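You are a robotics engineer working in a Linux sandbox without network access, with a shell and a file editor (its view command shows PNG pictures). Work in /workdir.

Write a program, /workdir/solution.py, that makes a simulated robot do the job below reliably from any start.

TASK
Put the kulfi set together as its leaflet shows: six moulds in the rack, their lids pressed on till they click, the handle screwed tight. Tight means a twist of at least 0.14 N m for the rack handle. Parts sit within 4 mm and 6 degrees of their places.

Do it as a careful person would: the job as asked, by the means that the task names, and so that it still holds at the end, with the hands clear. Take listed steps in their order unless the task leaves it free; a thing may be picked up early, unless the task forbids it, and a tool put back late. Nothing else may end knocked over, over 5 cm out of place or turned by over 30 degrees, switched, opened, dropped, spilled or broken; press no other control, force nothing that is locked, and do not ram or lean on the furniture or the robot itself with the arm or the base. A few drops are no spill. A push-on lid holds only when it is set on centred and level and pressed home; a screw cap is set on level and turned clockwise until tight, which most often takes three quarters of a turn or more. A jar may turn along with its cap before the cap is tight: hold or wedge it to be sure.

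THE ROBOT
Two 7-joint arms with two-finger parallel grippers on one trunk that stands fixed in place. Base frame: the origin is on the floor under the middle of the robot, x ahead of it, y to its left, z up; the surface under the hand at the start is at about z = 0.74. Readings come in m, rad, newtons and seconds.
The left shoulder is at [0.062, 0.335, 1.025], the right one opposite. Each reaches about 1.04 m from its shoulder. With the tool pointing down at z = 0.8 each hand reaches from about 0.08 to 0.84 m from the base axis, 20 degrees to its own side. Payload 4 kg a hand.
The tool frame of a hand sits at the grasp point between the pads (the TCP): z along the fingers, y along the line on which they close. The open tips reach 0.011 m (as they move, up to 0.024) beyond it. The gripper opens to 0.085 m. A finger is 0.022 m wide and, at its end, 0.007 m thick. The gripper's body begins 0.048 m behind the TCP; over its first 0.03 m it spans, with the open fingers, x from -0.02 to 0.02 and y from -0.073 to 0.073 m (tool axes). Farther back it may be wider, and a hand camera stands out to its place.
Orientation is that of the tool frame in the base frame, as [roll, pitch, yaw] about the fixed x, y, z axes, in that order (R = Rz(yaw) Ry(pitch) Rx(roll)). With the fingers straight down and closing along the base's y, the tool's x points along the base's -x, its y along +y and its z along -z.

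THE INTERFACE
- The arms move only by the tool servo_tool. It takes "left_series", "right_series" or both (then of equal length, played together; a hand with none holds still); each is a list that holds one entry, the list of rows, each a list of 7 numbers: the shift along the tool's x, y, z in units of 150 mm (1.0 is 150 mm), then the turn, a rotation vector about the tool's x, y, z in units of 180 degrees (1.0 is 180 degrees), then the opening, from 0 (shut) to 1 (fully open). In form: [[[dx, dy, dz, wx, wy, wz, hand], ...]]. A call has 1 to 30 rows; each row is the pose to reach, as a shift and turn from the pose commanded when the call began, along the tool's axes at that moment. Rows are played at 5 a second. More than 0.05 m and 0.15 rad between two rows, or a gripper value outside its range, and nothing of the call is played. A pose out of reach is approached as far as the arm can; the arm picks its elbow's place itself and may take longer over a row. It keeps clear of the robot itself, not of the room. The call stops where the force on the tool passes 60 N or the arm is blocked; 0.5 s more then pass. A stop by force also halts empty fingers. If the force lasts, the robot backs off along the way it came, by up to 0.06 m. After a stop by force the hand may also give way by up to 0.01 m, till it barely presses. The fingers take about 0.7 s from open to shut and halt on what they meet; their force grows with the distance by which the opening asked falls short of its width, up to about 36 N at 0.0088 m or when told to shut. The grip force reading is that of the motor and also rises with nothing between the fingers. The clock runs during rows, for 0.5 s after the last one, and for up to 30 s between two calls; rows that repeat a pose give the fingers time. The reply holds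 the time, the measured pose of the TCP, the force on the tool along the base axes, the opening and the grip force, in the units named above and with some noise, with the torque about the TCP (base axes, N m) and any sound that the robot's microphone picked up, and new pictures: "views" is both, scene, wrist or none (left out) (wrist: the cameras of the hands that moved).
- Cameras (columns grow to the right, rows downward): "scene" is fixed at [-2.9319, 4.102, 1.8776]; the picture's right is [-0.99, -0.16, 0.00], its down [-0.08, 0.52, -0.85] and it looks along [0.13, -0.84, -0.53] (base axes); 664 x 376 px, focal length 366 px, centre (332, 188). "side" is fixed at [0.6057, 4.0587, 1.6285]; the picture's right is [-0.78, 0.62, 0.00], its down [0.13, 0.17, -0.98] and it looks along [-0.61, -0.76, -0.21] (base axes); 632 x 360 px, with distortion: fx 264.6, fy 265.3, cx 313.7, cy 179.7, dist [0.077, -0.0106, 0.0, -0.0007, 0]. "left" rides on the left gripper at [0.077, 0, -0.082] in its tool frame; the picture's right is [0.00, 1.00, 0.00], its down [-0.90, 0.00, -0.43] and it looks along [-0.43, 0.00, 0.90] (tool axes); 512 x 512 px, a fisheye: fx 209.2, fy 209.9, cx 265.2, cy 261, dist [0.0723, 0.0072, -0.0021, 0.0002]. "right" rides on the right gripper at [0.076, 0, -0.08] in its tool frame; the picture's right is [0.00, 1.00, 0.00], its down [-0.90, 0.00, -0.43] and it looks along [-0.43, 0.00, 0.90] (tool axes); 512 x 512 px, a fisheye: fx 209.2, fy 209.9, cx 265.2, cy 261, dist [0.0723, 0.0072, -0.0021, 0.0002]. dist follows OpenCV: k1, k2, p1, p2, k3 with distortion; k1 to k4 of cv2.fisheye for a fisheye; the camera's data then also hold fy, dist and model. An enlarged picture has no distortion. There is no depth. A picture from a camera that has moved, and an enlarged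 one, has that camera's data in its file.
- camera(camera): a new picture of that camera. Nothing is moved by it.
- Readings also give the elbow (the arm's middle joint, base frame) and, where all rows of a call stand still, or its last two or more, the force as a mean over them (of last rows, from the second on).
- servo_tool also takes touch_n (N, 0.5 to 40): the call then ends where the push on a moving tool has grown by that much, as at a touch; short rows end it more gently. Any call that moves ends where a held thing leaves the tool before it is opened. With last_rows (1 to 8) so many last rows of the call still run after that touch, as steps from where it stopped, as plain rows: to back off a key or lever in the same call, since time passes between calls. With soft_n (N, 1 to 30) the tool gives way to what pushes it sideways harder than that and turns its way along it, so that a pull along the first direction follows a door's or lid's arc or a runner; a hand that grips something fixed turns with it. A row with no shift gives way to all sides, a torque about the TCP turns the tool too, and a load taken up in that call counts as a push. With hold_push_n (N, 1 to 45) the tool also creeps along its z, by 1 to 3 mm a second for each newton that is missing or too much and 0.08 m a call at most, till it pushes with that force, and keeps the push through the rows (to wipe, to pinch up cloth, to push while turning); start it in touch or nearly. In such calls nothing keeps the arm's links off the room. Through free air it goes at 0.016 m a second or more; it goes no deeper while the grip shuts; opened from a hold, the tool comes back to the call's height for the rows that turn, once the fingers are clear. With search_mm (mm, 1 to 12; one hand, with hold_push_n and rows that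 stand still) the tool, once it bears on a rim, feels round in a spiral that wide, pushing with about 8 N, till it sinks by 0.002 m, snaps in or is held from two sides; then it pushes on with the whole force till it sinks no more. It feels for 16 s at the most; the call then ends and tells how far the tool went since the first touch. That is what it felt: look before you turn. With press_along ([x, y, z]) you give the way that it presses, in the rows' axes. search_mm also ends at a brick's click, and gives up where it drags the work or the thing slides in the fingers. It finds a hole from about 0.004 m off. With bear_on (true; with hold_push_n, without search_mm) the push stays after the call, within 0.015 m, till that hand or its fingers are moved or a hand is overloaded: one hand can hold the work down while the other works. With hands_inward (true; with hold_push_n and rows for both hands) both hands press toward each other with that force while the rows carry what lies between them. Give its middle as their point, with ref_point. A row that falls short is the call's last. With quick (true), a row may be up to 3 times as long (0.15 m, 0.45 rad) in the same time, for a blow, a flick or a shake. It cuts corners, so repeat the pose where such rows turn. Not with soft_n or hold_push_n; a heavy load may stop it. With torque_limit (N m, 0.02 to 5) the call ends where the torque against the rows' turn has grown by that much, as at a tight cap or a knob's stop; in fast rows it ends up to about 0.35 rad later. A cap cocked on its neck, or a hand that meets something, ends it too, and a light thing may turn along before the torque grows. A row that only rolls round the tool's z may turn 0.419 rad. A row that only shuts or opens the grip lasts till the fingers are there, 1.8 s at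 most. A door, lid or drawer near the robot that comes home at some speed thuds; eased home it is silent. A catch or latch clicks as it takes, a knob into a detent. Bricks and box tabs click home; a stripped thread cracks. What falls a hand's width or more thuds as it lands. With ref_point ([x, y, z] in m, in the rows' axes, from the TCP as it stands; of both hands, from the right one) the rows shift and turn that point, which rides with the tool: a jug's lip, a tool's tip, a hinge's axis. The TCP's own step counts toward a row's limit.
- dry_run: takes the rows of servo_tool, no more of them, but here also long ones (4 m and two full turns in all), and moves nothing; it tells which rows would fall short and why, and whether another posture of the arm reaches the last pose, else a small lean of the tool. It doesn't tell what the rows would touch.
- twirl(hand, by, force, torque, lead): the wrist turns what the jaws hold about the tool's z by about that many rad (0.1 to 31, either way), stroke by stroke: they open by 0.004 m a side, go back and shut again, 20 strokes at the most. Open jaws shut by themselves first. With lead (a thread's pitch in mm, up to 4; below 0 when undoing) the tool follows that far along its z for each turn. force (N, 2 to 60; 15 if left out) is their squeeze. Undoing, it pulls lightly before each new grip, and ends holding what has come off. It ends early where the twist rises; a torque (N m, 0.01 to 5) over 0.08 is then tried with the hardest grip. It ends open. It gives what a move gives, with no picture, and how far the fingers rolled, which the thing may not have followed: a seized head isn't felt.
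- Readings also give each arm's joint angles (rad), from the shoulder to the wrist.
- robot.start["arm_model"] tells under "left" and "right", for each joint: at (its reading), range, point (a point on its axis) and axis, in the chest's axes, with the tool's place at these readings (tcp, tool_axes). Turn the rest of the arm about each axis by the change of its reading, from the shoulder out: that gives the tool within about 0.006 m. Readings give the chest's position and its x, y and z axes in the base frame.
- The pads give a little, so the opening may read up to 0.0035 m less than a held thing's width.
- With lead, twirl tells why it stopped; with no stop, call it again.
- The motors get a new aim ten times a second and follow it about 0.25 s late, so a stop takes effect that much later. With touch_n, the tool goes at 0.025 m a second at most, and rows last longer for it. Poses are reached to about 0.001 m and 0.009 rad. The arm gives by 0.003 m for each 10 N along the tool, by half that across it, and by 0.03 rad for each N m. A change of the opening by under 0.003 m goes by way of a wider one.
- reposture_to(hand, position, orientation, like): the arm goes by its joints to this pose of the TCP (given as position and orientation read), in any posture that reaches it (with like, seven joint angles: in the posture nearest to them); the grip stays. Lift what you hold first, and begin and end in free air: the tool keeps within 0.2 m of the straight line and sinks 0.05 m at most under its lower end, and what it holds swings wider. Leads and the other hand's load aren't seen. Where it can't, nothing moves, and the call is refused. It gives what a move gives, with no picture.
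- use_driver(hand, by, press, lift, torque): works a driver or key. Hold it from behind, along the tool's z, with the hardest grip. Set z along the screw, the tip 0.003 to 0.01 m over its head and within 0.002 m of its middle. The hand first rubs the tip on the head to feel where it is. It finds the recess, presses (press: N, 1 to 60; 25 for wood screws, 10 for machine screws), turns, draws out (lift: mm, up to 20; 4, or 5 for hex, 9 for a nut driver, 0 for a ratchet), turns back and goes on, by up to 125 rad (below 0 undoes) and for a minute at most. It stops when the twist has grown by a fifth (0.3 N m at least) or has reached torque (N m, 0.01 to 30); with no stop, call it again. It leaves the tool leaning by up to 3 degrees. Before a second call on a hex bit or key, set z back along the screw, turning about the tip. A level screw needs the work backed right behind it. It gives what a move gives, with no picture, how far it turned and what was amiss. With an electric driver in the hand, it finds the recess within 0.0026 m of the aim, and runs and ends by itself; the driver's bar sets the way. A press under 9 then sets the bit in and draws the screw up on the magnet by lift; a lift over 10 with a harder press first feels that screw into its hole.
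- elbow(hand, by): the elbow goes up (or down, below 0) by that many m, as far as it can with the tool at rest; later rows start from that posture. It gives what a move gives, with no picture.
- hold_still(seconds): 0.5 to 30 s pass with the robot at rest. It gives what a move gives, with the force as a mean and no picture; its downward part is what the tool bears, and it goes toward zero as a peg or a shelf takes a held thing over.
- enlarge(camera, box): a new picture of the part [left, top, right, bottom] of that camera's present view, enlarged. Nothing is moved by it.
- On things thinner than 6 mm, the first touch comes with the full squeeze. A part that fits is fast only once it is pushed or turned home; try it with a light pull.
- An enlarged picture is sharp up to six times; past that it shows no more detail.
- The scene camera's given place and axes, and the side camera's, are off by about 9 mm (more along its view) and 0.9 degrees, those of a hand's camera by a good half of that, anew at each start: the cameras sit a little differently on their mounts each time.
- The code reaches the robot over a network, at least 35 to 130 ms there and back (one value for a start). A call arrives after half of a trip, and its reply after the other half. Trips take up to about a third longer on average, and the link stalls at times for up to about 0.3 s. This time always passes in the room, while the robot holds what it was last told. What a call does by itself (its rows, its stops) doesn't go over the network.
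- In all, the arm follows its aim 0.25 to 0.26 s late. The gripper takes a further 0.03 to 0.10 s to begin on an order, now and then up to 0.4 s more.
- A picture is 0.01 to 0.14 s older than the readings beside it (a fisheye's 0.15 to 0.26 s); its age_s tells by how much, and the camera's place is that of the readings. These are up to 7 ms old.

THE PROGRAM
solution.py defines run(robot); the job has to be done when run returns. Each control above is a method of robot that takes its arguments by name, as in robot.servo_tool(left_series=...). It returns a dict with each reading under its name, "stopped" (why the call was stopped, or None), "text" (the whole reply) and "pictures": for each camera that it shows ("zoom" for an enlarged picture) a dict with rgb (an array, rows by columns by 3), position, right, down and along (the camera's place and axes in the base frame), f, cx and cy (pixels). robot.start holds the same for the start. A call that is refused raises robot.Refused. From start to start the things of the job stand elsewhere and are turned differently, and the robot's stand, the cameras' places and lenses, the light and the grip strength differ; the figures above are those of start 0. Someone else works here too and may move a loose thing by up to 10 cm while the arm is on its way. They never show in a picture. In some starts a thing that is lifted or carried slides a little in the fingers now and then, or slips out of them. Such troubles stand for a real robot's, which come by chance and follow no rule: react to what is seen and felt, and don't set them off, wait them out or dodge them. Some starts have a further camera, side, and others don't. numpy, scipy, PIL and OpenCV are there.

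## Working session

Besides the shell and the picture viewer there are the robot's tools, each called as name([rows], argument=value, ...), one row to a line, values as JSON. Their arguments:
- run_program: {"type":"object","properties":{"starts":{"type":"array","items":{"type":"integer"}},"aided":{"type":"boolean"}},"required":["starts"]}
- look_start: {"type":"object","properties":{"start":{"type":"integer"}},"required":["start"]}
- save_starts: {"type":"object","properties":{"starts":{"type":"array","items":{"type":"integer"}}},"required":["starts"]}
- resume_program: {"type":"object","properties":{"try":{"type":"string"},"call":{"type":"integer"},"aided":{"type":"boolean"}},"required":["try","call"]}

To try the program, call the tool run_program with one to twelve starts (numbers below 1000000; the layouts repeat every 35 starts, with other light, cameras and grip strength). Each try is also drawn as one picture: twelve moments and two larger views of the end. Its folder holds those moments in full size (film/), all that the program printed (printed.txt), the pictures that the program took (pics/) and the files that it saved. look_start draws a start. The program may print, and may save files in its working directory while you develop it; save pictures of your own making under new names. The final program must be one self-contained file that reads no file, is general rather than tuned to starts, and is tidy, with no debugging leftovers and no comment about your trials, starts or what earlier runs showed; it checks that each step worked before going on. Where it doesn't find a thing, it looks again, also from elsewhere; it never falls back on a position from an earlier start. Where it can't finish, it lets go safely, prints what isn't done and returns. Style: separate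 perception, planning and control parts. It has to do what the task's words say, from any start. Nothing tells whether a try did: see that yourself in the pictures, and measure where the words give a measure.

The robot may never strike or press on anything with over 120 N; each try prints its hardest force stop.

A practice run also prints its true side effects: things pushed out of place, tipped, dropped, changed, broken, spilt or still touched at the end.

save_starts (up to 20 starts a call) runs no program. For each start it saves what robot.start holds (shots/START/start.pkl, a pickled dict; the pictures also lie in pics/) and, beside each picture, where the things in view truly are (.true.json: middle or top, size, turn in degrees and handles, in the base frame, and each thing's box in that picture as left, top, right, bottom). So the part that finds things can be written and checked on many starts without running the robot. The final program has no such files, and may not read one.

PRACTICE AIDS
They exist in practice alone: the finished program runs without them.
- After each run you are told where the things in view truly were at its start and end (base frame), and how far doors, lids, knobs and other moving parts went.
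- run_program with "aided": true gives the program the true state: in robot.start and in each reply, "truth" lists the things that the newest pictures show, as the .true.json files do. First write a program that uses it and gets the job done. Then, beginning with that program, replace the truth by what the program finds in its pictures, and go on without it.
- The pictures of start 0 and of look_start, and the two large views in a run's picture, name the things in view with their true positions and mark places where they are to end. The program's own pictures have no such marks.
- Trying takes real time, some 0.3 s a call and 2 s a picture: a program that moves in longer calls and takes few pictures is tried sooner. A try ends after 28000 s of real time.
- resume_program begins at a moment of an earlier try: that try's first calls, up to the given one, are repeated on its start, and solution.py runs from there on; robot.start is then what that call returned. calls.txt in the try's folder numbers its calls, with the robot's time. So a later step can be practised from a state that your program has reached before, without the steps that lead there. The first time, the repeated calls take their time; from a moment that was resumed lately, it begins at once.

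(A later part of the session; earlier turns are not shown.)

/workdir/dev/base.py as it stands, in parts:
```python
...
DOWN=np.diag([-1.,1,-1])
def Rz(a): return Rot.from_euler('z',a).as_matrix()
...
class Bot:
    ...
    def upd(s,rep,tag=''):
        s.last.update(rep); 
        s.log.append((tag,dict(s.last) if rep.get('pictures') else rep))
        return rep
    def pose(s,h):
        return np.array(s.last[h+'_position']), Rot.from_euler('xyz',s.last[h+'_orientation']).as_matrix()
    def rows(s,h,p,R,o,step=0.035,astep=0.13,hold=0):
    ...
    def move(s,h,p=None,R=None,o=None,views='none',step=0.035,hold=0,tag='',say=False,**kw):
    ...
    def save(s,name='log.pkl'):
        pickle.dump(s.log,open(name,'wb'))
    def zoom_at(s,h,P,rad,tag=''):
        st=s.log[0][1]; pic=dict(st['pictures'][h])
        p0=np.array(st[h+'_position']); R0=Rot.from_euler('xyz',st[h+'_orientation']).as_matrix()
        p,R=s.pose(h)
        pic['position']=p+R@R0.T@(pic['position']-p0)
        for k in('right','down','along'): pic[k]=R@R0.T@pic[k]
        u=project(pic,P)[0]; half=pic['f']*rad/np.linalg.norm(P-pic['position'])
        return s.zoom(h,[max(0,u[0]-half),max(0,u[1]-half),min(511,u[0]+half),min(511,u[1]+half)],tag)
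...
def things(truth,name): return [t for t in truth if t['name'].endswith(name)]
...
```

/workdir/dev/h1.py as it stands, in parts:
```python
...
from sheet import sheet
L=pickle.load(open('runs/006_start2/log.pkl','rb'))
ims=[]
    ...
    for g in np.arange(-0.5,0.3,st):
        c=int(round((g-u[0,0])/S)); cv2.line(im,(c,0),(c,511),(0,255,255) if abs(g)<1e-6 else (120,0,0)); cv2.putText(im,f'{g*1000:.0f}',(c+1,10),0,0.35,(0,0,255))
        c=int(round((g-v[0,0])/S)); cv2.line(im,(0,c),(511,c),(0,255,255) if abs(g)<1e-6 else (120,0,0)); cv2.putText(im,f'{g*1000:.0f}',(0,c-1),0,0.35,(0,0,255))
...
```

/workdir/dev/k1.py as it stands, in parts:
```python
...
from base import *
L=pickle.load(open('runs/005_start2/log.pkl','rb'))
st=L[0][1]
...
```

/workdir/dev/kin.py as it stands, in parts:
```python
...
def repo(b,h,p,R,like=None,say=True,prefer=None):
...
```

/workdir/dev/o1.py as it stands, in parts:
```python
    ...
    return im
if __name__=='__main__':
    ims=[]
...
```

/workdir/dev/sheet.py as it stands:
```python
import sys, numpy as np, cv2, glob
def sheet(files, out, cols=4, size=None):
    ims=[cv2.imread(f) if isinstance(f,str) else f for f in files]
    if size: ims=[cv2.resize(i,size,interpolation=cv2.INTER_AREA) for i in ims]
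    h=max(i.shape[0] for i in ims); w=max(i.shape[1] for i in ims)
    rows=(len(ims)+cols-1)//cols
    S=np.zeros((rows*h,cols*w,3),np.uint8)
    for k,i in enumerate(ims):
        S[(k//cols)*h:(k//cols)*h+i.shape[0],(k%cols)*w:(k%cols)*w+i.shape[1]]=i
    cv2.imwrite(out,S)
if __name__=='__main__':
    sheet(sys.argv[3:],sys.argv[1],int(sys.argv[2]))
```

View /workdir/dev/a.png

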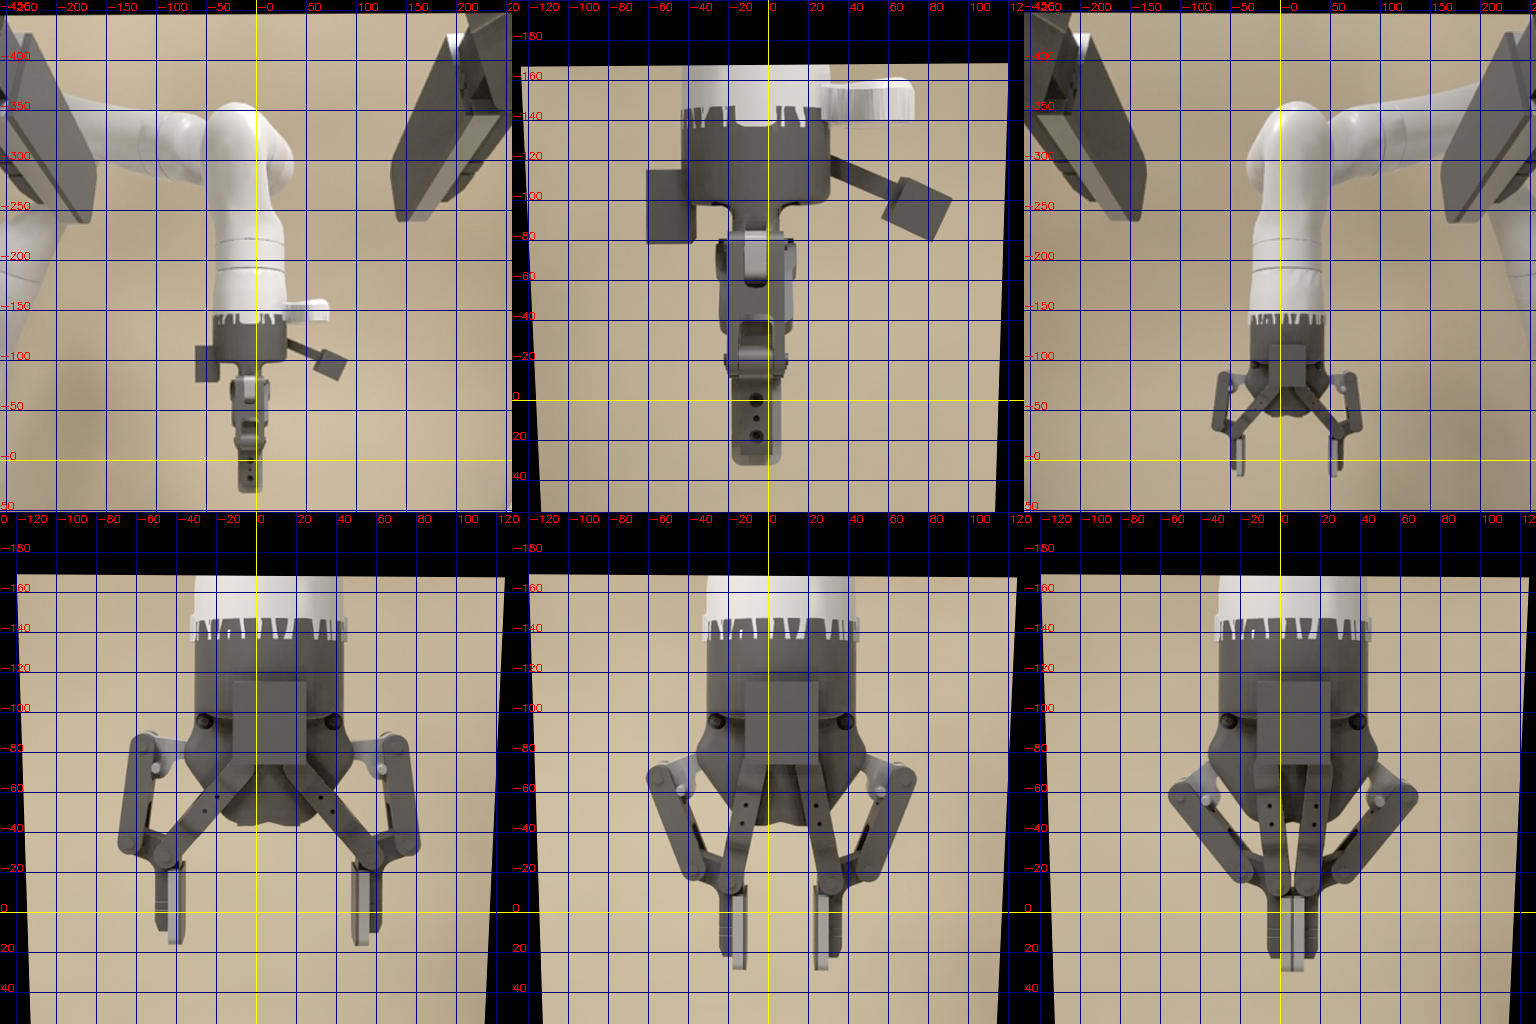

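```bash
cd /workdir; cat > dev/vis0.py <<'E'
import sys; sys.path.insert(0,'dev')
from base import *
from scipy.optimize import least_squares
from scipy import ndimage
from sheet import sheet
def unit(v):
    v = np.asarray(v, float)
    return v / np.maximum(np.linalg.norm(v, axis=-1, keepdims=True), 1e-12)
class View:
    def __init__(self, pic, mount=np.zeros(6)):
        self.pic=pic; self.rgb=pic['rgb']; self.img=cv2.GaussianBlur(pic['rgb'].astype(np.float32),(0,0),0.8)
        self.remount(mount)
    def remount(self,m):
        pic=self.pic; A=np.stack([pic['right'],pic['down'],pic['along']],1)
        self.eye=pic['position']+A@m[:3]; self.axes=A@Rot.from_rotvec(m[3:]).as_matrix(); return self
    def project(self,P):
        c=(P-self.eye)@self.axes; pic=self.pic
        if 'dist' in pic:
            r=np.maximum(np.hypot(c[...,0],c[...,1]),1e-9); t=np.arctan2(r,c[...,2])
            s=t*np.polyval([*pic['dist'][::-1],1],t*t)/r
        else: s=1/np.maximum(c[...,2],1e-6)
        return c[...,:2]*s[...,None]*[pic['f'],pic.get('fy',pic['f'])]+[pic['cx'],pic['cy']]
    def edges(self,P,T,reach):
        u=self.project(P); t=unit(self.project(P+1e-4*T)-u); n=np.stack([t[:,1],-t[:,0]],1)
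        s=np.arange(-reach-1,reach+1.01,0.5)
        g=(u[:,None]+s[None,:,None]*n[:,None]).astype(np.float32)
        prof=cv2.remap(self.img,g[...,0],g[...,1],cv2.INTER_CUBIC,borderMode=cv2.BORDER_REPLICATE)
        d=np.linalg.norm(prof[:,2:]-prof[:,:-2],axis=2); s=s[1:-1]
        k=np.clip((d*np.exp(-0.5*(s/reach)**2)).argmax(1),1,len(s)-2); i=np.arange(len(k))
        a,b,c=d[i,k-1],d[i,k],d[i,k+1]
        ok=(b>=a)&(b>=c)&(b>4)&(u.min(1)>2)&(u[:,0]<self.rgb.shape[1]-3)&(u[:,1]<self.rgb.shape[0]-3)
        off=s[k]+0.25*(a-c)/np.minimum(a-2*b+c,-1e-6)
        return u+off[:,None]*n,n,ok
def circle(c,r,n):
    a=np.arange(n)*2*np.pi/n; o=np.stack([np.cos(a),np.sin(a),0*a],1)
    return c+r*o,np.stack([-o[:,1],o[:,0],0*a],1),o
def draw(v,P,col=(0,0,255),im=None,k=1):
    if im is None: im=cv2.resize(v.rgb[...,::-1],None,fx=k,fy=k,interpolation=cv2.INTER_CUBIC).copy()
    for u in (v.project(P)+.5)*k-.5:
        if np.all(np.abs(u)<5000): cv2.circle(im,(int(u[0]*16),int(u[1]*16)),12,col,-1,cv2.LINE_AA,4)
    return im
E
cat > dev/c1.py <<'E'
from vis0 import *
L=pickle.load(open('runs/006_start2/log.pkl','rb'))
def rack(x,eye):
    c=np.array([x[0],x[1],x[3]]); Ps,Ts,Ok=[],[],[]
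    P,T,o=circle(c,x[4],120); Ps.append(P);Ts.append(T);Ok.append((unit(eye-P)*o).sum(1)<0.05)
    for k in range(6):
        a=x[2]+k*np.pi/3; P,T,o=circle(c+x[5]*np.array([np.cos(a),np.sin(a),0]),x[6],36); Ps.append(P);Ts.append(T);Ok.append((unit(eye-P)*o).sum(1)>-0.05)
    return np.vstack(Ps),np.vstack(Ts),np.concatenate(Ok)
for tag,key in(('rack','zoom'),('cal','right')):
  V=[View(r['pictures'][key]) for t,r in L if t==tag]
  for half in (0,0.5):
    for v in V: v.pic=dict(v.pic,cx=v.pic['cx']-half,cy=v.pic['cy']-half)
    if tag=='rack' and half==0: x=np.r_[0.534,-0.128,np.radians(-98),0.794,0.086,0.058,0.0145,np.zeros(6)]; reaches=(25,25,15,10,6,3,2,2)
    else: reaches=(3,2,2)
    for it,reach in enumerate(reaches):
        M=[]
        for v in V:
            v.remount(x[7:]); P,T,ok=rack(x,v.eye); u,n,good=v.edges(P,T,reach); M.append((u,n,ok&good))
        def res(x): return np.concatenate([((v.remount(x[7:]).project(rack(x,v.eye)[0])-u)*n).sum(1)[ok] for v,(u,n,ok) in zip(V,M)]+[(x[3:7]-[.794,.086,.058,.0145])*(1e5 if reach>8 else 0)])
        s=least_squares(res,x,loss='cauchy',f_scale=reach/6,x_scale=1e-3); x=s.x
    print(tag,half,x[:7].round(5),(x[7:]*1000).round(2),np.median(np.abs(s.fun)).round(3),len(s.fun))
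    i=0
    for u,n,ok in M: print('%.2f'%np.median(np.abs(s.fun[i:i+ok.sum()])),end=' '); i+=ok.sum()
    print()
  if tag=='rack': sheet([draw(v,rack(x,v.eye)[0][m[2]]) for v,m in zip(V,M)][:6],'dev/a.png',3)
E
python3 dev/c1.py
```

```text
rack 0 [ 0.5338 -0.1279 -1.7051  0.7942  0.086   0.058   0.0152] [-2.97  3.06  6.11 17.96  0.16 -1.03] 0.112 1781
0.12 0.08 0.14 0.11 0.13 0.11 0.07 0.14 0.17 
rack 0.5 [ 0.5338 -0.1279 -1.7049  0.7942  0.086   0.058   0.0152] [-3.22  2.85  6.1  17.99  0.23 -1.08] 0.119 1776
0.12 0.08 0.15 0.12 0.16 0.11 0.08 0.18 0.13 
cal 0 [ 0.5338 -0.1279 -1.7047  0.7944  0.0859  0.058   0.0151] [-3.13  3.4   6.26 17.16  2.93 -1.08] 0.105 1702
0.10 0.08 0.10 0.09 0.11 0.12 0.09 0.12 0.15 
cal 0.5 [ 0.5338 -0.1279 -1.7046  0.7944  0.0859  0.058   0.0151] [-3.3   3.32  6.25 19.23  1.19 -1.19] 0.104 1712
0.10 0.08 0.09 0.10 0.12 0.11 0.11 0.12 0.15 
```

View /workdir/dev/a.png

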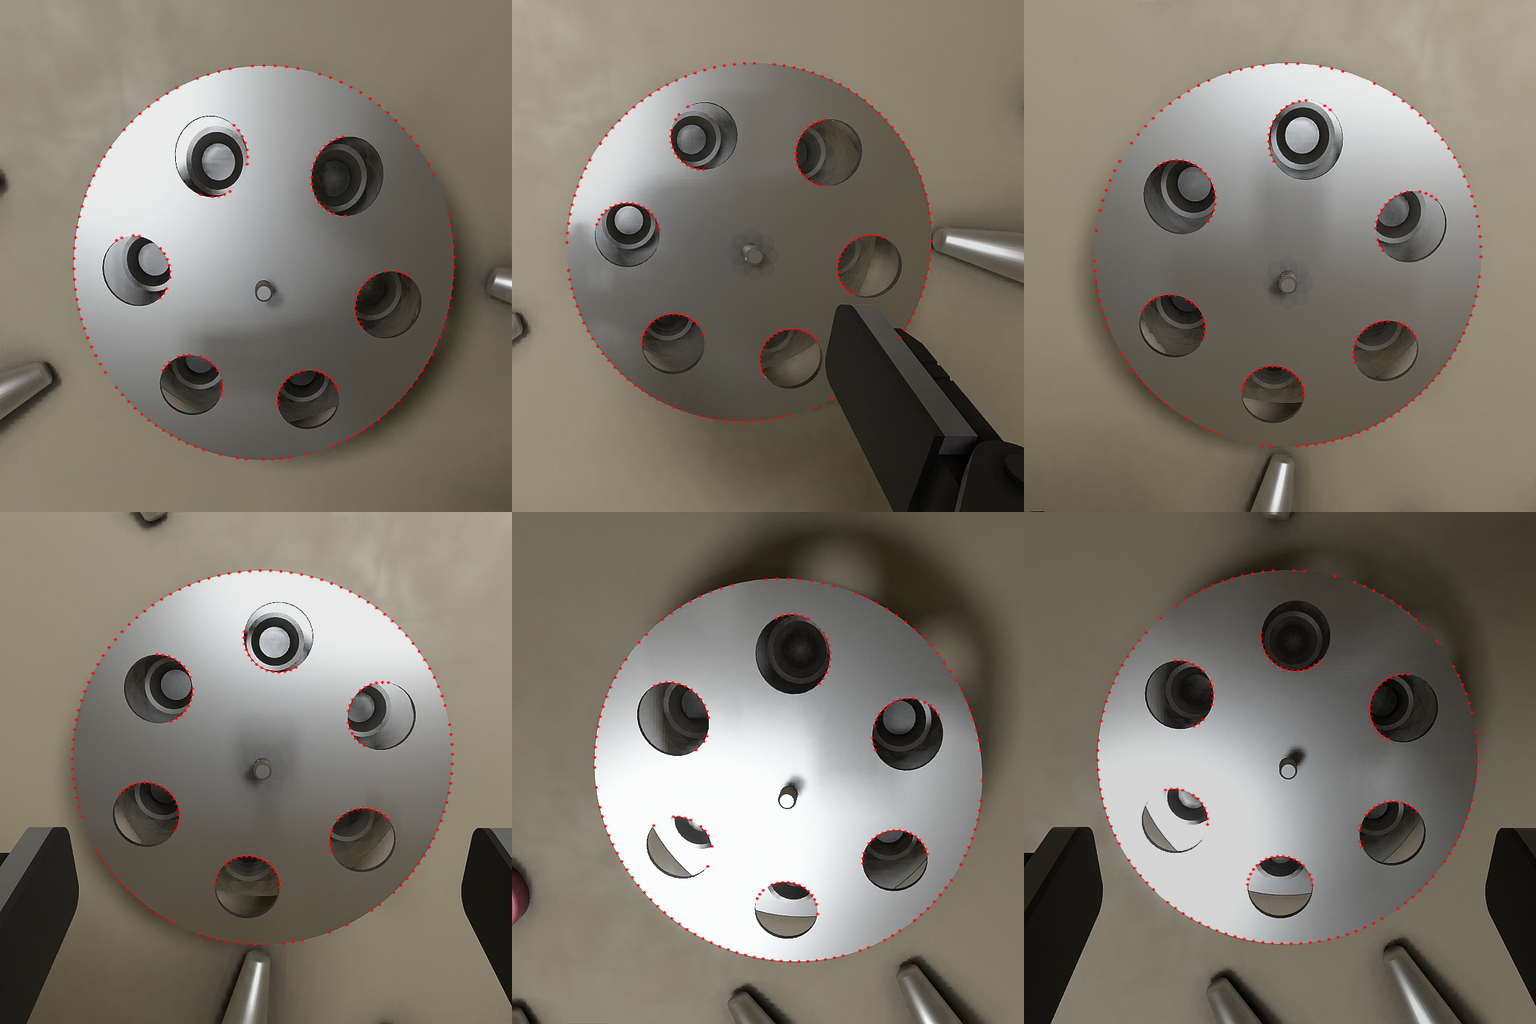

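```bash
cd /workdir; cat > dev/c2.py <<'E'
from vis0 import *
L=pickle.load(open('runs/005_start2/log.pkl','rb'))
m=np.array([-2.97,3.06,6.11,17.96,0.16,-1.03])/1000
def plane(v,C,a,b,S,st,lo=256):
    u,w=np.meshgrid(np.arange(-256,256)*S,-np.arange(lo-512,lo)*S)
    uv=v.project(C+u[...,None]*a+w[...,None]*b).astype(np.float32)
    im=cv2.remap((255*(v.rgb/255.)**0.7).astype(np.uint8),uv[...,0],uv[...,1],cv2.INTER_CUBIC)[...,::-1].copy()
    g0=im.copy()
    for g in np.arange(-40,40)*st:
        c=int(round((g-u[0,0])/S)); cv2.line(im,(c,0),(c,511),(0,255,255) if abs(g)<1e-6 else (200,0,0)); 
        c=int(round((w[0,0]-g)/S)); cv2.line(im,(0,c),(511,c),(0,255,255) if abs(g)<1e-6 else (200,0,0))
    im=cv2.addWeighted(im,0.4,g0,0.6,0)
    for g in np.arange(-40,40)*st:
        cv2.putText(im,f'{g*1000:.0f}',(int(round((g-u[0,0])/S))+1,10),0,0.35,(0,0,255));cv2.putText(im,f'{g*1000:.0f}',(0,int(round((w[0,0]-g)/S))-1),0,0.35,(0,0,255))
    return im
if __name__=='__main__':
  G={}
  for t,r in L:
    if t in('rackside','stud','cup','handle','mould'): G.setdefault(t,[]).append(View(r['pictures']['zoom'],m))
  Y=np.array([0,-1.,0]); Z=np.array([0,0,1.])
  a=-1.7051-np.pi/3; cup=np.array([0.5338+0.058*np.cos(a),-0.1279+0.058*np.sin(a),0.74])
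  v=G['cup'][0]; s=unit(np.cross(cup-v.eye,Z))
  ims=[plane(G['handle'][0],np.array([0.808,0.065,0.74]),Y,Z,0.00025,0.01,60),plane(G['stud'][0],np.array([0.5338,-0.1279,0.794]),Y,Z,0.00006,0.002,150),plane(v,cup,s,Z,0.0001,0.004,150)]
  ims+=[plane(v,np.array([0.522,-0.29,0.752]),Y,np.array([1.,0,0]),0.00025,0.01) for v in G['mould']]
  sheet(ims,'dev/a.png',3)
E
python3 dev/c2.py
```

```text
(no output)
```

View /workdir/dev/a.png

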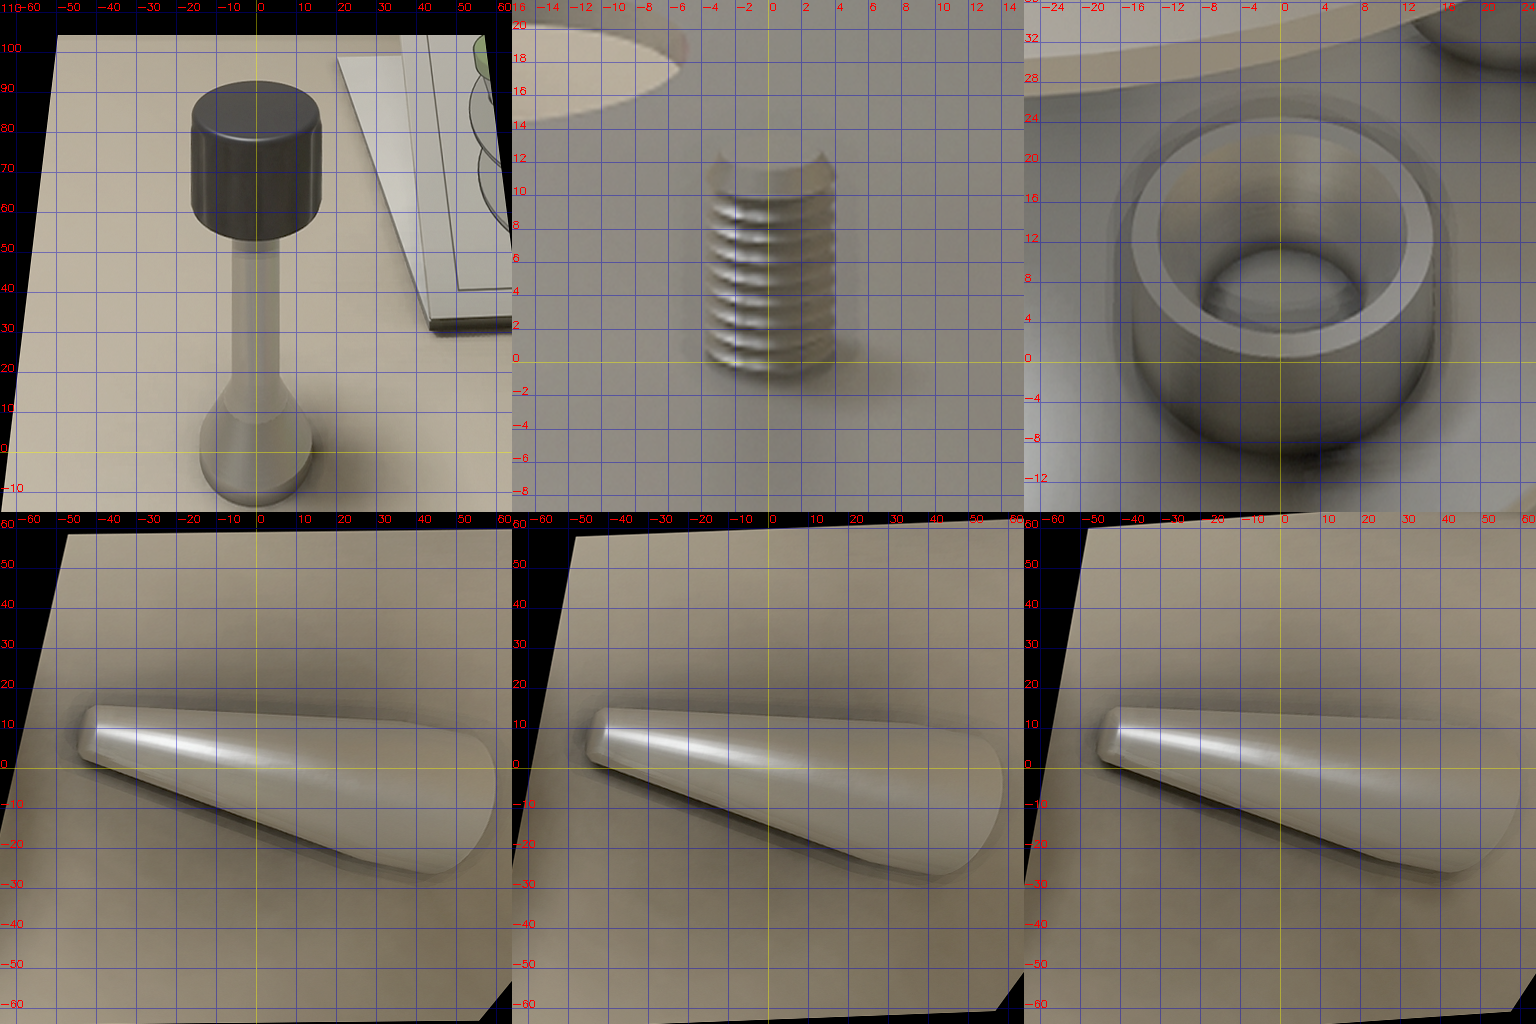

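```bash
cd /workdir; cat > dev/e1.py <<'E'
UP=np.array([0,0,1.])
def frame(x,z):
    z=unit(z); x=unit(x-z*(x@z)); return np.stack([x,np.cross(z,x),z],1)
def txt(r):
    return [l for l in r['text'].split('\n') if not l.startswith(('left_','right_','chest','t:','right joints','left joints'))]
def tr(r,name,P):
    ts=things(r['truth'],name)
    if ts: t=min(ts,key=lambda t:np.linalg.norm(np.array(t['centre'])-P)); print('   truth',t['name'],t['centre'],t['yaw'],t['tilt'])
def run(robot):
    b=Bot(robot); T=robot.start['truth']; h='right'
    repo(b,'left',[0.45,0.35,1.05],Rz(np.pi)@DOWN,say=0)
    repo(b,h,[0.5,-0.15,1.0],Rz(np.pi)@DOWN,say=0)
    C=np.array([0.522,-0.29,0.752]); d=unit([-0.19,-0.98,0]); m=d*np.cos(.122)+UP*np.sin(.122)
    for p,R in [(C+[-0.03,0,0.1],Rz(np.pi)@DOWN),(C+[0.03,0.04,0.09],Rz(np.pi)@DOWN),(C+[0,0.03,0.09],Rz(np.pi/2)@DOWN)]:
        repo(b,h,p,R,say=0); b.move(h,hold=1); b.zoom_at(h,C,0.06,'mould')
    al=0.26; R=frame(d,-np.cos(al)*UP-np.sin(al)*d); G=C+0.033*m; p=G-0.013*R[:,2]
    repo(b,h,p+[0,0,0.05],R); b.move(h,o=0.65,hold=2); b.zoom_at(h,C,0.06,'mould')
    b.move(h,p,hold=1,say=1,touch_n=8)
    b.move(h,o=0,hold=1,say=1)
    b.zoom_at(h,C,0.06,'held')
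    r=b.move(h,p+[0,0,0.12],hold=1,say=1,views='wrist',tag='heldwide'); tr(r,'mould',C+[0,0,.12])
    b.zoom_at(h,C+[0,0,0.12],0.06,'held')
    mt=R.T@m; Ct=R.T@(C-p)
    rack=np.array([0.5338,-0.1279,0.74]); a=-1.7051+np.pi/3*2; hole=rack+0.058*np.array([np.cos(a),np.sin(a),0])
    Ri=frame(UP,np.array([np.cos(.3),np.sin(.3),0]))@frame(mt,UP).T
    seat=hole+UP*(0.003+0.043)-Ri@Ct; print('hole',hole,'seat',seat,Ri[:,2])
    repo(b,h,seat+UP*0.15,Ri)
    r=b.move(h,seat+UP*0.065,hold=1,say=1); r=b.zoom_at(h,hole+UP*0.11,0.06,'held'); tr(r,'mould',hole+UP*.1)
    b.move(h,seat+UP*0.012,say=1)
    r=b.move(h,seat-UP*0.004,say=1,touch_n=4,step=0.003); print(b.pose(h)[0]-seat,txt(r))
    r=b.move(h,o=0.55,hold=1,say=1); print(txt(r))
    r=b.zoom_at(h,hole+UP*0.06,0.06,'held'); tr(r,'mould',hole); tr(r,'rack',hole)
    b.move(h,b.cmd[h][0]+UP*0.12)
    # lid
    Lp=np.array([0.716,-0.07,0.74]); R=Rz(np.pi+a-np.pi/2+0.8)@DOWN
    repo(b,h,Lp+UP*0.12,R); b.move(h,o=0.75,hold=1); b.zoom_at(h,Lp+UP*0.01,0.04,'lid')
    b.move(h,Lp+UP*0.04); b.move(h,Lp+UP*0.0255,touch_n=8,say=1); b.move(h,o=0,hold=1,say=1)
    b.move(h,Lp+UP*0.15,hold=1); r=b.zoom_at(h,Lp+UP*0.135,0.04,'lid'); tr(r,'lid',Lp+UP*0.13)
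    R=Rz(np.pi+a-np.pi/2)@DOWN
    repo(b,h,hole+UP*0.15,R)
    b.move(h,hole+UP*0.122,hold=1,say=1); r=b.zoom_at(h,hole+UP*0.10,0.04,'lid'); tr(r,'lid',hole+UP*0.13)
    for z in np.arange(0.116,0.088,-0.002):
        r=b.move(h,hole+UP*z,hold=2,say=1,tag='%.3f'%z); print(txt(r))
        if r['right_mean force'][2]>40 or r['stopped']: break
    b.move(h,o=0.62,hold=1,say=1)
    b.move(h,hole+UP*0.15,hold=1); r=b.zoom_at(h,hole+UP*0.09,0.04,'lid'); tr(r,'lid',hole+UP*0.13);tr(r,'mould',hole)
    b.save()
E
cat dev/base.py dev/kin.py dev/e1.py > solution.py
```

```text
(no output)
```

run_program(starts=[2], aided=true)

```text
start 2: the program crashed; ended at 38 s after 19 calls; force stops 0; side effects: kulfi mould is still touched; picture: runs/007_start2/film.png
truly, at the start (base frame, m): kulfi rack middle [0.534, -0.128, 0.773], turned -98.0 degrees; kulfi mould middle [0.463, 0.033, 0.752], turned -178.0 degrees; kulfi mould middle [0.522, -0.29, 0.752], turned -36.0 degrees; kulfi mould middle [0.566, 0.045, 0.752], turned -178.0 degrees; kulfi mould middle [0.608, -0.338, 0.752], turned -19.0 degrees; kulfi mould middle [0.72, 0.05, 0.752], turned 163.0 degrees; kulfi mould middle [0.692, -0.329, 0.752], turned -39.0 degrees; green mould lid middle [0.789, -0.054, 0.747], turned -49.0 degrees; yellow mould lid middle [0.791, -0.325, 0.747], turned -170.0 degrees; pink mould lid middle [0.581, 0.156, 0.747], turned -136.0 degrees; green mould lid middle [0.431, -0.399, 0.747], turned 178.0 degrees; yellow mould lid middle [0.339, 0.105, 0.747], turned 101.0 degrees; pink mould lid middle [0.716, -0.07, 0.747], turned 14.0 degrees; rack handle middle [0.808, 0.065, 0.783], turned -11.0 degrees; crown cover middle [0.715, 0.255, 0.747], turned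 -90.0 degrees; pan support middle [0.595, 0.38, 0.766], turned -90.0 degrees
truly, at the end (base frame, m): kulfi rack middle [0.453, -0.163, 0.773], turned -97.0 degrees; kulfi mould middle [0.463, 0.033, 0.752], turned -178.0 degrees; kulfi mould middle [0.523, -0.289, 0.872], turned -34.0 degrees; kulfi mould middle [0.566, 0.045, 0.752], turned -178.0 degrees; kulfi mould middle [0.608, -0.338, 0.752], turned -19.0 degrees; kulfi mould middle [0.72, 0.05, 0.752], turned 163.0 degrees; kulfi mould middle [0.692, -0.329, 0.752], turned -39.0 degrees; yellow mould lid middle [0.791, -0.325, 0.747], turned -170.0 degrees; pink mould lid middle [0.581, 0.156, 0.747], turned -136.0 degrees; green mould lid middle [0.431, -0.399, 0.747], turned 178.0 degrees; yellow mould lid middle [0.339, 0.105, 0.747], turned 101.0 degrees; pink mould lid middle [0.716, -0.07, 0.747], turned 14.0 degrees; rack handle middle [0.808, 0.065, 0.783], turned -11.0 degrees; pan support middle [0.595, 0.38, 0.766], turned -90.0 degrees; crown cover middle [0.715, 0.255, 0.747], turned -90.0 degrees; brass crown middle [0.755, 0.325, 0.757], turned -90.0 degrees
repo right dt 2.5 maxdq 0.57 like [-0.01  0.64  0.23  1.84 -0.59  0.77 -1.12] dq [ 0.    0.    0.01 -0.   -0.01  0.    0.01] err [-0.2 -0.2  0.1] zmin 0.819 ymin -0.404 None
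 right err [-0.3 -0.5  0. ] [ 2. -1.  2.] F [-0.3, -0.4, 0.8] w 0.0551 0.1 q [-0.05  0.74  0.18  1.87 -0.66  0.65 -1.02]
 right err [-0.3 -0.4  0.2] [ 2. -1.  2.] F [-0.07, 0.01, 0.07] w 0.0336 20.6 q [-0.05  0.74  0.18  1.87 -0.66  0.65 -1.02]
heldwide right err [ 0.3 -0.2  0.7] [ 2. -1.  2.] F [0.2, -0.8, -0.1] w 0.0336 20.9 q [ 0.04  0.52  0.3   1.77 -0.51  0.95 -1.22]
   truth kulfi mould [0.523, -0.289, 0.872] -34.0 83
hole [ 0.5875 -0.1059  0.74  ] seat [ 0.5633 -0.1134  0.8166] [0.9553 0.2955 0.    ]
Traceback (most recent call last):
  File "solution.py", line 161, in run
    repo(b,h,seat+UP*0.15,Ri)
    ~~~~^^^^^^^^^^^^^^^^^^^^^
  File "solution.py", line 127, in repo
    like=K.settle(Q[[c.argmin()]],p,R)[0]
                     ~~~~~~~~^^
ValueError: attempt to get argmin of an empty sequence
```

```bash
cd /workdir; R=$(ls -d runs/* | tail -1); cut -c1-130 $R/printed.txt | head -50; python3 - <<E
import sys; sys.path.insert(0,'dev')
from vis0 import *
L=pickle.load(open('$R/log.pkl','rb'))
sheet([list(r['pictures'].values())[0]['rgb'][...,::-1] for t,r in L if t in('mould','held','heldwide','lid')][:12],'dev/a.png',4,(400,400))
E
```

```text
repo right dt 2.5 maxdq 0.57 like [-0.01  0.64  0.23  1.84 -0.59  0.77 -1.12] dq [ 0.    0.    0.01 -0.   -0.01  0.    0.01] err [
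 right err [-0.3 -0.5  0. ] [ 2. -1.  2.] F [-0.3, -0.4, 0.8] w 0.0551 0.1 q [-0.05  0.74  0.18  1.87 -0.66  0.65 -1.02]
 right err [-0.3 -0.4  0.2] [ 2. -1.  2.] F [-0.07, 0.01, 0.07] w 0.0336 20.6 q [-0.05  0.74  0.18  1.87 -0.66  0.65 -1.02]
heldwide right err [ 0.3 -0.2  0.7] [ 2. -1.  2.] F [0.2, -0.8, -0.1] w 0.0336 20.9 q [ 0.04  0.52  0.3   1.77 -0.51  0.95 -1.22]
   truth kulfi mould [0.523, -0.289, 0.872] -34.0 83
hole [ 0.5875 -0.1059  0.74  ] seat [ 0.5633 -0.1134  0.8166] [0.9553 0.2955 0.    ]
Traceback (most recent call last):
  File "solution.py", line 161, in run
    repo(b,h,seat+UP*0.15,Ri)
    ~~~~^^^^^^^^^^^^^^^^^^^^^
  File "solution.py", line 127, in repo
    like=K.settle(Q[[c.argmin()]],p,R)[0]
                     ~~~~~~~~^^
ValueError: attempt to get argmin of an empty sequenceTraceback (most recent call last):
  File "<stdin>", line 3, in <module>
FileNotFoundError: [Errno 2] No such file or directory: 'runs/007_start2/log.pkl'
```

View /workdir/dev/a.png

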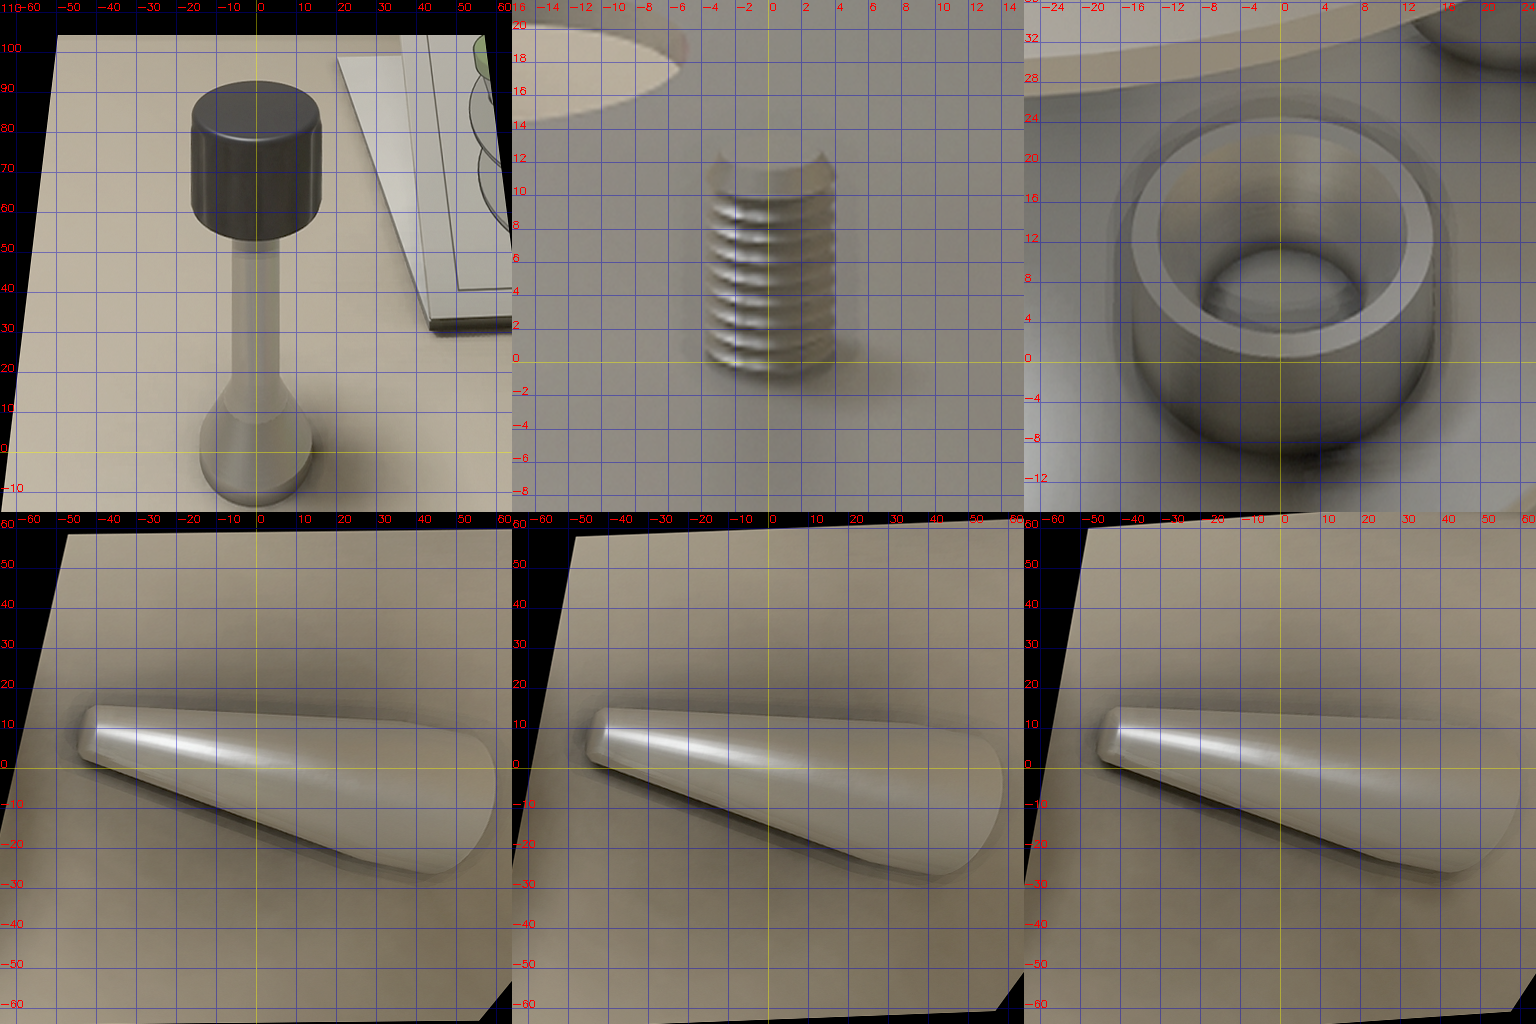

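```bash
cd /workdir; python3 - <<'E'
s=open('dev/e1.py').read()
s=s.replace("Ri=frame(UP,np.array([np.cos(.3),np.sin(.3),0]))@frame(mt,UP).T","Ri=frame(np.array([np.cos(.5),np.sin(.5),0]),UP)@frame(UP,mt).T")
s=s.replace("rack=np.array([0.5338,-0.1279,0.74]); a=-1.7051+np.pi/3*2;","t=things(b.pic('scene')['truth'],'rack')[0]; rack=np.array([*t['centre'][:2],0.74]); a=np.radians(t['yaw'])+np.pi/3*2;")
s=s.replace("def run(robot):\n    b=Bot(robot);","def run(robot):\n    b=Bot(robot)\n    try: go(b,robot)\n    finally: b.save()\ndef go(b,robot):\n   ")
s=s.replace("b.move(h,hold=1); b.zoom_at(h,C,0.06,'mould')","r=b.move(h,hold=1,views='scene'); tr(r,'rack',C); b.zoom_at(h,C,0.06,'mould')")
open('dev/e1.py','w').write(s)
E
cat dev/base.py dev/kin.py dev/e1.py > solution.py
```

```text
(no output)
```

run_program(starts=[2], aided=true)

```text
start 2: the program crashed; ended at 38 s after 20 calls; force stops 0; side effects: kulfi mould is still touched; picture: runs/008_start2/film.png
truly, at the start (base frame, m): kulfi rack middle [0.534, -0.128, 0.773], turned -98.0 degrees; kulfi mould middle [0.463, 0.033, 0.752], turned -178.0 degrees; kulfi mould middle [0.522, -0.29, 0.752], turned -36.0 degrees; kulfi mould middle [0.566, 0.045, 0.752], turned -178.0 degrees; kulfi mould middle [0.608, -0.338, 0.752], turned -19.0 degrees; kulfi mould middle [0.72, 0.05, 0.752], turned 163.0 degrees; kulfi mould middle [0.692, -0.329, 0.752], turned -39.0 degrees; green mould lid middle [0.789, -0.054, 0.747], turned -49.0 degrees; yellow mould lid middle [0.791, -0.325, 0.747], turned -170.0 degrees; pink mould lid middle [0.581, 0.156, 0.747], turned -136.0 degrees; green mould lid middle [0.431, -0.399, 0.747], turned 178.0 degrees; yellow mould lid middle [0.339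, 0.105, 0.747], turned 101.0 degrees; pink mould lid middle [0.716, -0.07, 0.747], turned 14.0 degrees; rack handle middle [0.808, 0.065, 0.783], turned -11.0 degrees; crown cover middle [0.715, 0.255, 0.747], turned -90.0 degrees; pan support middle [0.595, 0.38, 0.766], turned -90.0 degrees
truly, at the end (base frame, m): kulfi rack middle [0.46, -0.13, 0.773], turned -98.0 degrees; kulfi mould middle [0.463, 0.033, 0.752], turned -178.0 degrees; kulfi mould middle [0.522, -0.289, 0.872], turned -33.0 degrees; kulfi mould middle [0.566, 0.045, 0.752], turned -178.0 degrees; kulfi mould middle [0.608, -0.338, 0.752], turned -19.0 degrees; kulfi mould middle [0.72, 0.05, 0.752], turned 163.0 degrees; kulfi mould middle [0.692, -0.329, 0.752], turned -39.0 degrees; yellow mould lid middle [0.791, -0.325, 0.747], turned -170.0 degrees; pink mould lid middle [0.581, 0.156, 0.747], turned -136.0 degrees; green mould lid middle [0.431, -0.399, 0.747], turned 178.0 degrees; yellow mould lid middle [0.339, 0.105, 0.747], turned 101.0 degrees; pink mould lid middle [0.716, -0.07, 0.747], turned 14.0 degrees; rack handle middle [0.808, 0.065, 0.783], turned -11.0 degrees; pan support middle [0.595, 0.38, 0.766], turned -90.0 degrees; crown cover middle [0.715, 0.255, 0.747], turned -90.0 degrees; brass crown middle [0.755, 0.325, 0.757], turned -90.0 degrees
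   truth kulfi rack [0.534, -0.128, 0.773] -98.0 0
   truth kulfi rack [0.46, -0.13, 0.773] -98.0 0
   truth kulfi rack [0.46, -0.13, 0.773] -98.0 0
repo right dt 2.4 maxdq 0.57 like [-0.01  0.64  0.23  1.84 -0.59  0.77 -1.12] dq [ 0. -0.  0. -0. -0.  0.  0.] err [-0.3  0.   0.5] zmin 0.818 ymin -0.404 None
 right err [-0.4 -0.4 -0.1] [ 0.  2. -0.] F [-1.0, 0.2, 0.3] w 0.0554 0.0 q [-0.05  0.74  0.18  1.86 -0.66  0.65 -1.03]
 right err [-0.4 -0.4  0.1] [ 0.  2. -0.] F [0.2, 0.18, 0.22] w 0.0336 20.6 q [-0.05  0.74  0.18  1.86 -0.66  0.65 -1.03]
heldwide right err [-0.1 -0.4  0.5] [ 0.  2. -0.] F [-0.7, -0.9, 0.4] w 0.0336 20.2 q [ 0.03  0.52  0.29  1.77 -0.51  0.95 -1.22]
   truth kulfi mould [0.522, -0.29, 0.872] -33.0 83
hole [ 0.5138 -0.1083  0.74  ] seat [ 0.5032 -0.1141  0.8238] [ 0.8143  0.4449 -0.3728]
Traceback (most recent call last):
  File "solution.py", line 145, in run
    try: go(b,robot)
         ~~^^^^^^^^^
  File "solution.py", line 165, in go
    repo(b,h,seat+UP*0.15,Ri)
    ~~~~^^^^^^^^^^^^^^^^^^^^^
  File "solution.py", line 127, in repo
    like=K.settle(Q[[c.argmin()]],p,R)[0]
                     ~~~~~~~~^^
ValueError: attempt to get argmin of an empty sequence
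```

```bash
cd /workdir; R=$(ls -d runs/* | tail -1); sed 's/ q \[.*//' $R/printed.txt | grep -v '^repo' | grep -v '^\[\]' | cut -c1-160 | head -32; python3 - <<E
import sys; sys.path.insert(0,'dev')
from vis0 import *
L=pickle.load(open('$R/log.pkl','rb'))
sheet([list(r['pictures'].values())[0]['rgb'][...,::-1] for t,r in L if t in('mould','held','heldwide','lid')][1:13],'dev/a.png',4,(400,400))
E
```

```text
   truth kulfi rack [0.534, -0.128, 0.773] -98.0 0
   truth kulfi rack [0.46, -0.13, 0.773] -98.0 0
   truth kulfi rack [0.46, -0.13, 0.773] -98.0 0
 right err [-0.4 -0.4 -0.1] [ 0.  2. -0.] F [-1.0, 0.2, 0.3] w 0.0554 0.0
 right err [-0.4 -0.4  0.1] [ 0.  2. -0.] F [0.2, 0.18, 0.22] w 0.0336 20.6
heldwide right err [-0.1 -0.4  0.5] [ 0.  2. -0.] F [-0.7, -0.9, 0.4] w 0.0336 20.2
   truth kulfi mould [0.522, -0.29, 0.872] -33.0 83
hole [ 0.5138 -0.1083  0.74  ] seat [ 0.5032 -0.1141  0.8238] [ 0.8143  0.4449 -0.3728]
Traceback (most recent call last):
  File "solution.py", line 145, in run
    try: go(b,robot)
         ~~^^^^^^^^^
  File "solution.py", line 165, in go
    repo(b,h,seat+UP*0.15,Ri)
    ~~~~^^^^^^^^^^^^^^^^^^^^^
  File "solution.py", line 127, in repo
    like=K.settle(Q[[c.argmin()]],p,R)[0]
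                     ~~~~~~~~^^
ValueError: attempt to get argmin of an empty sequence
```

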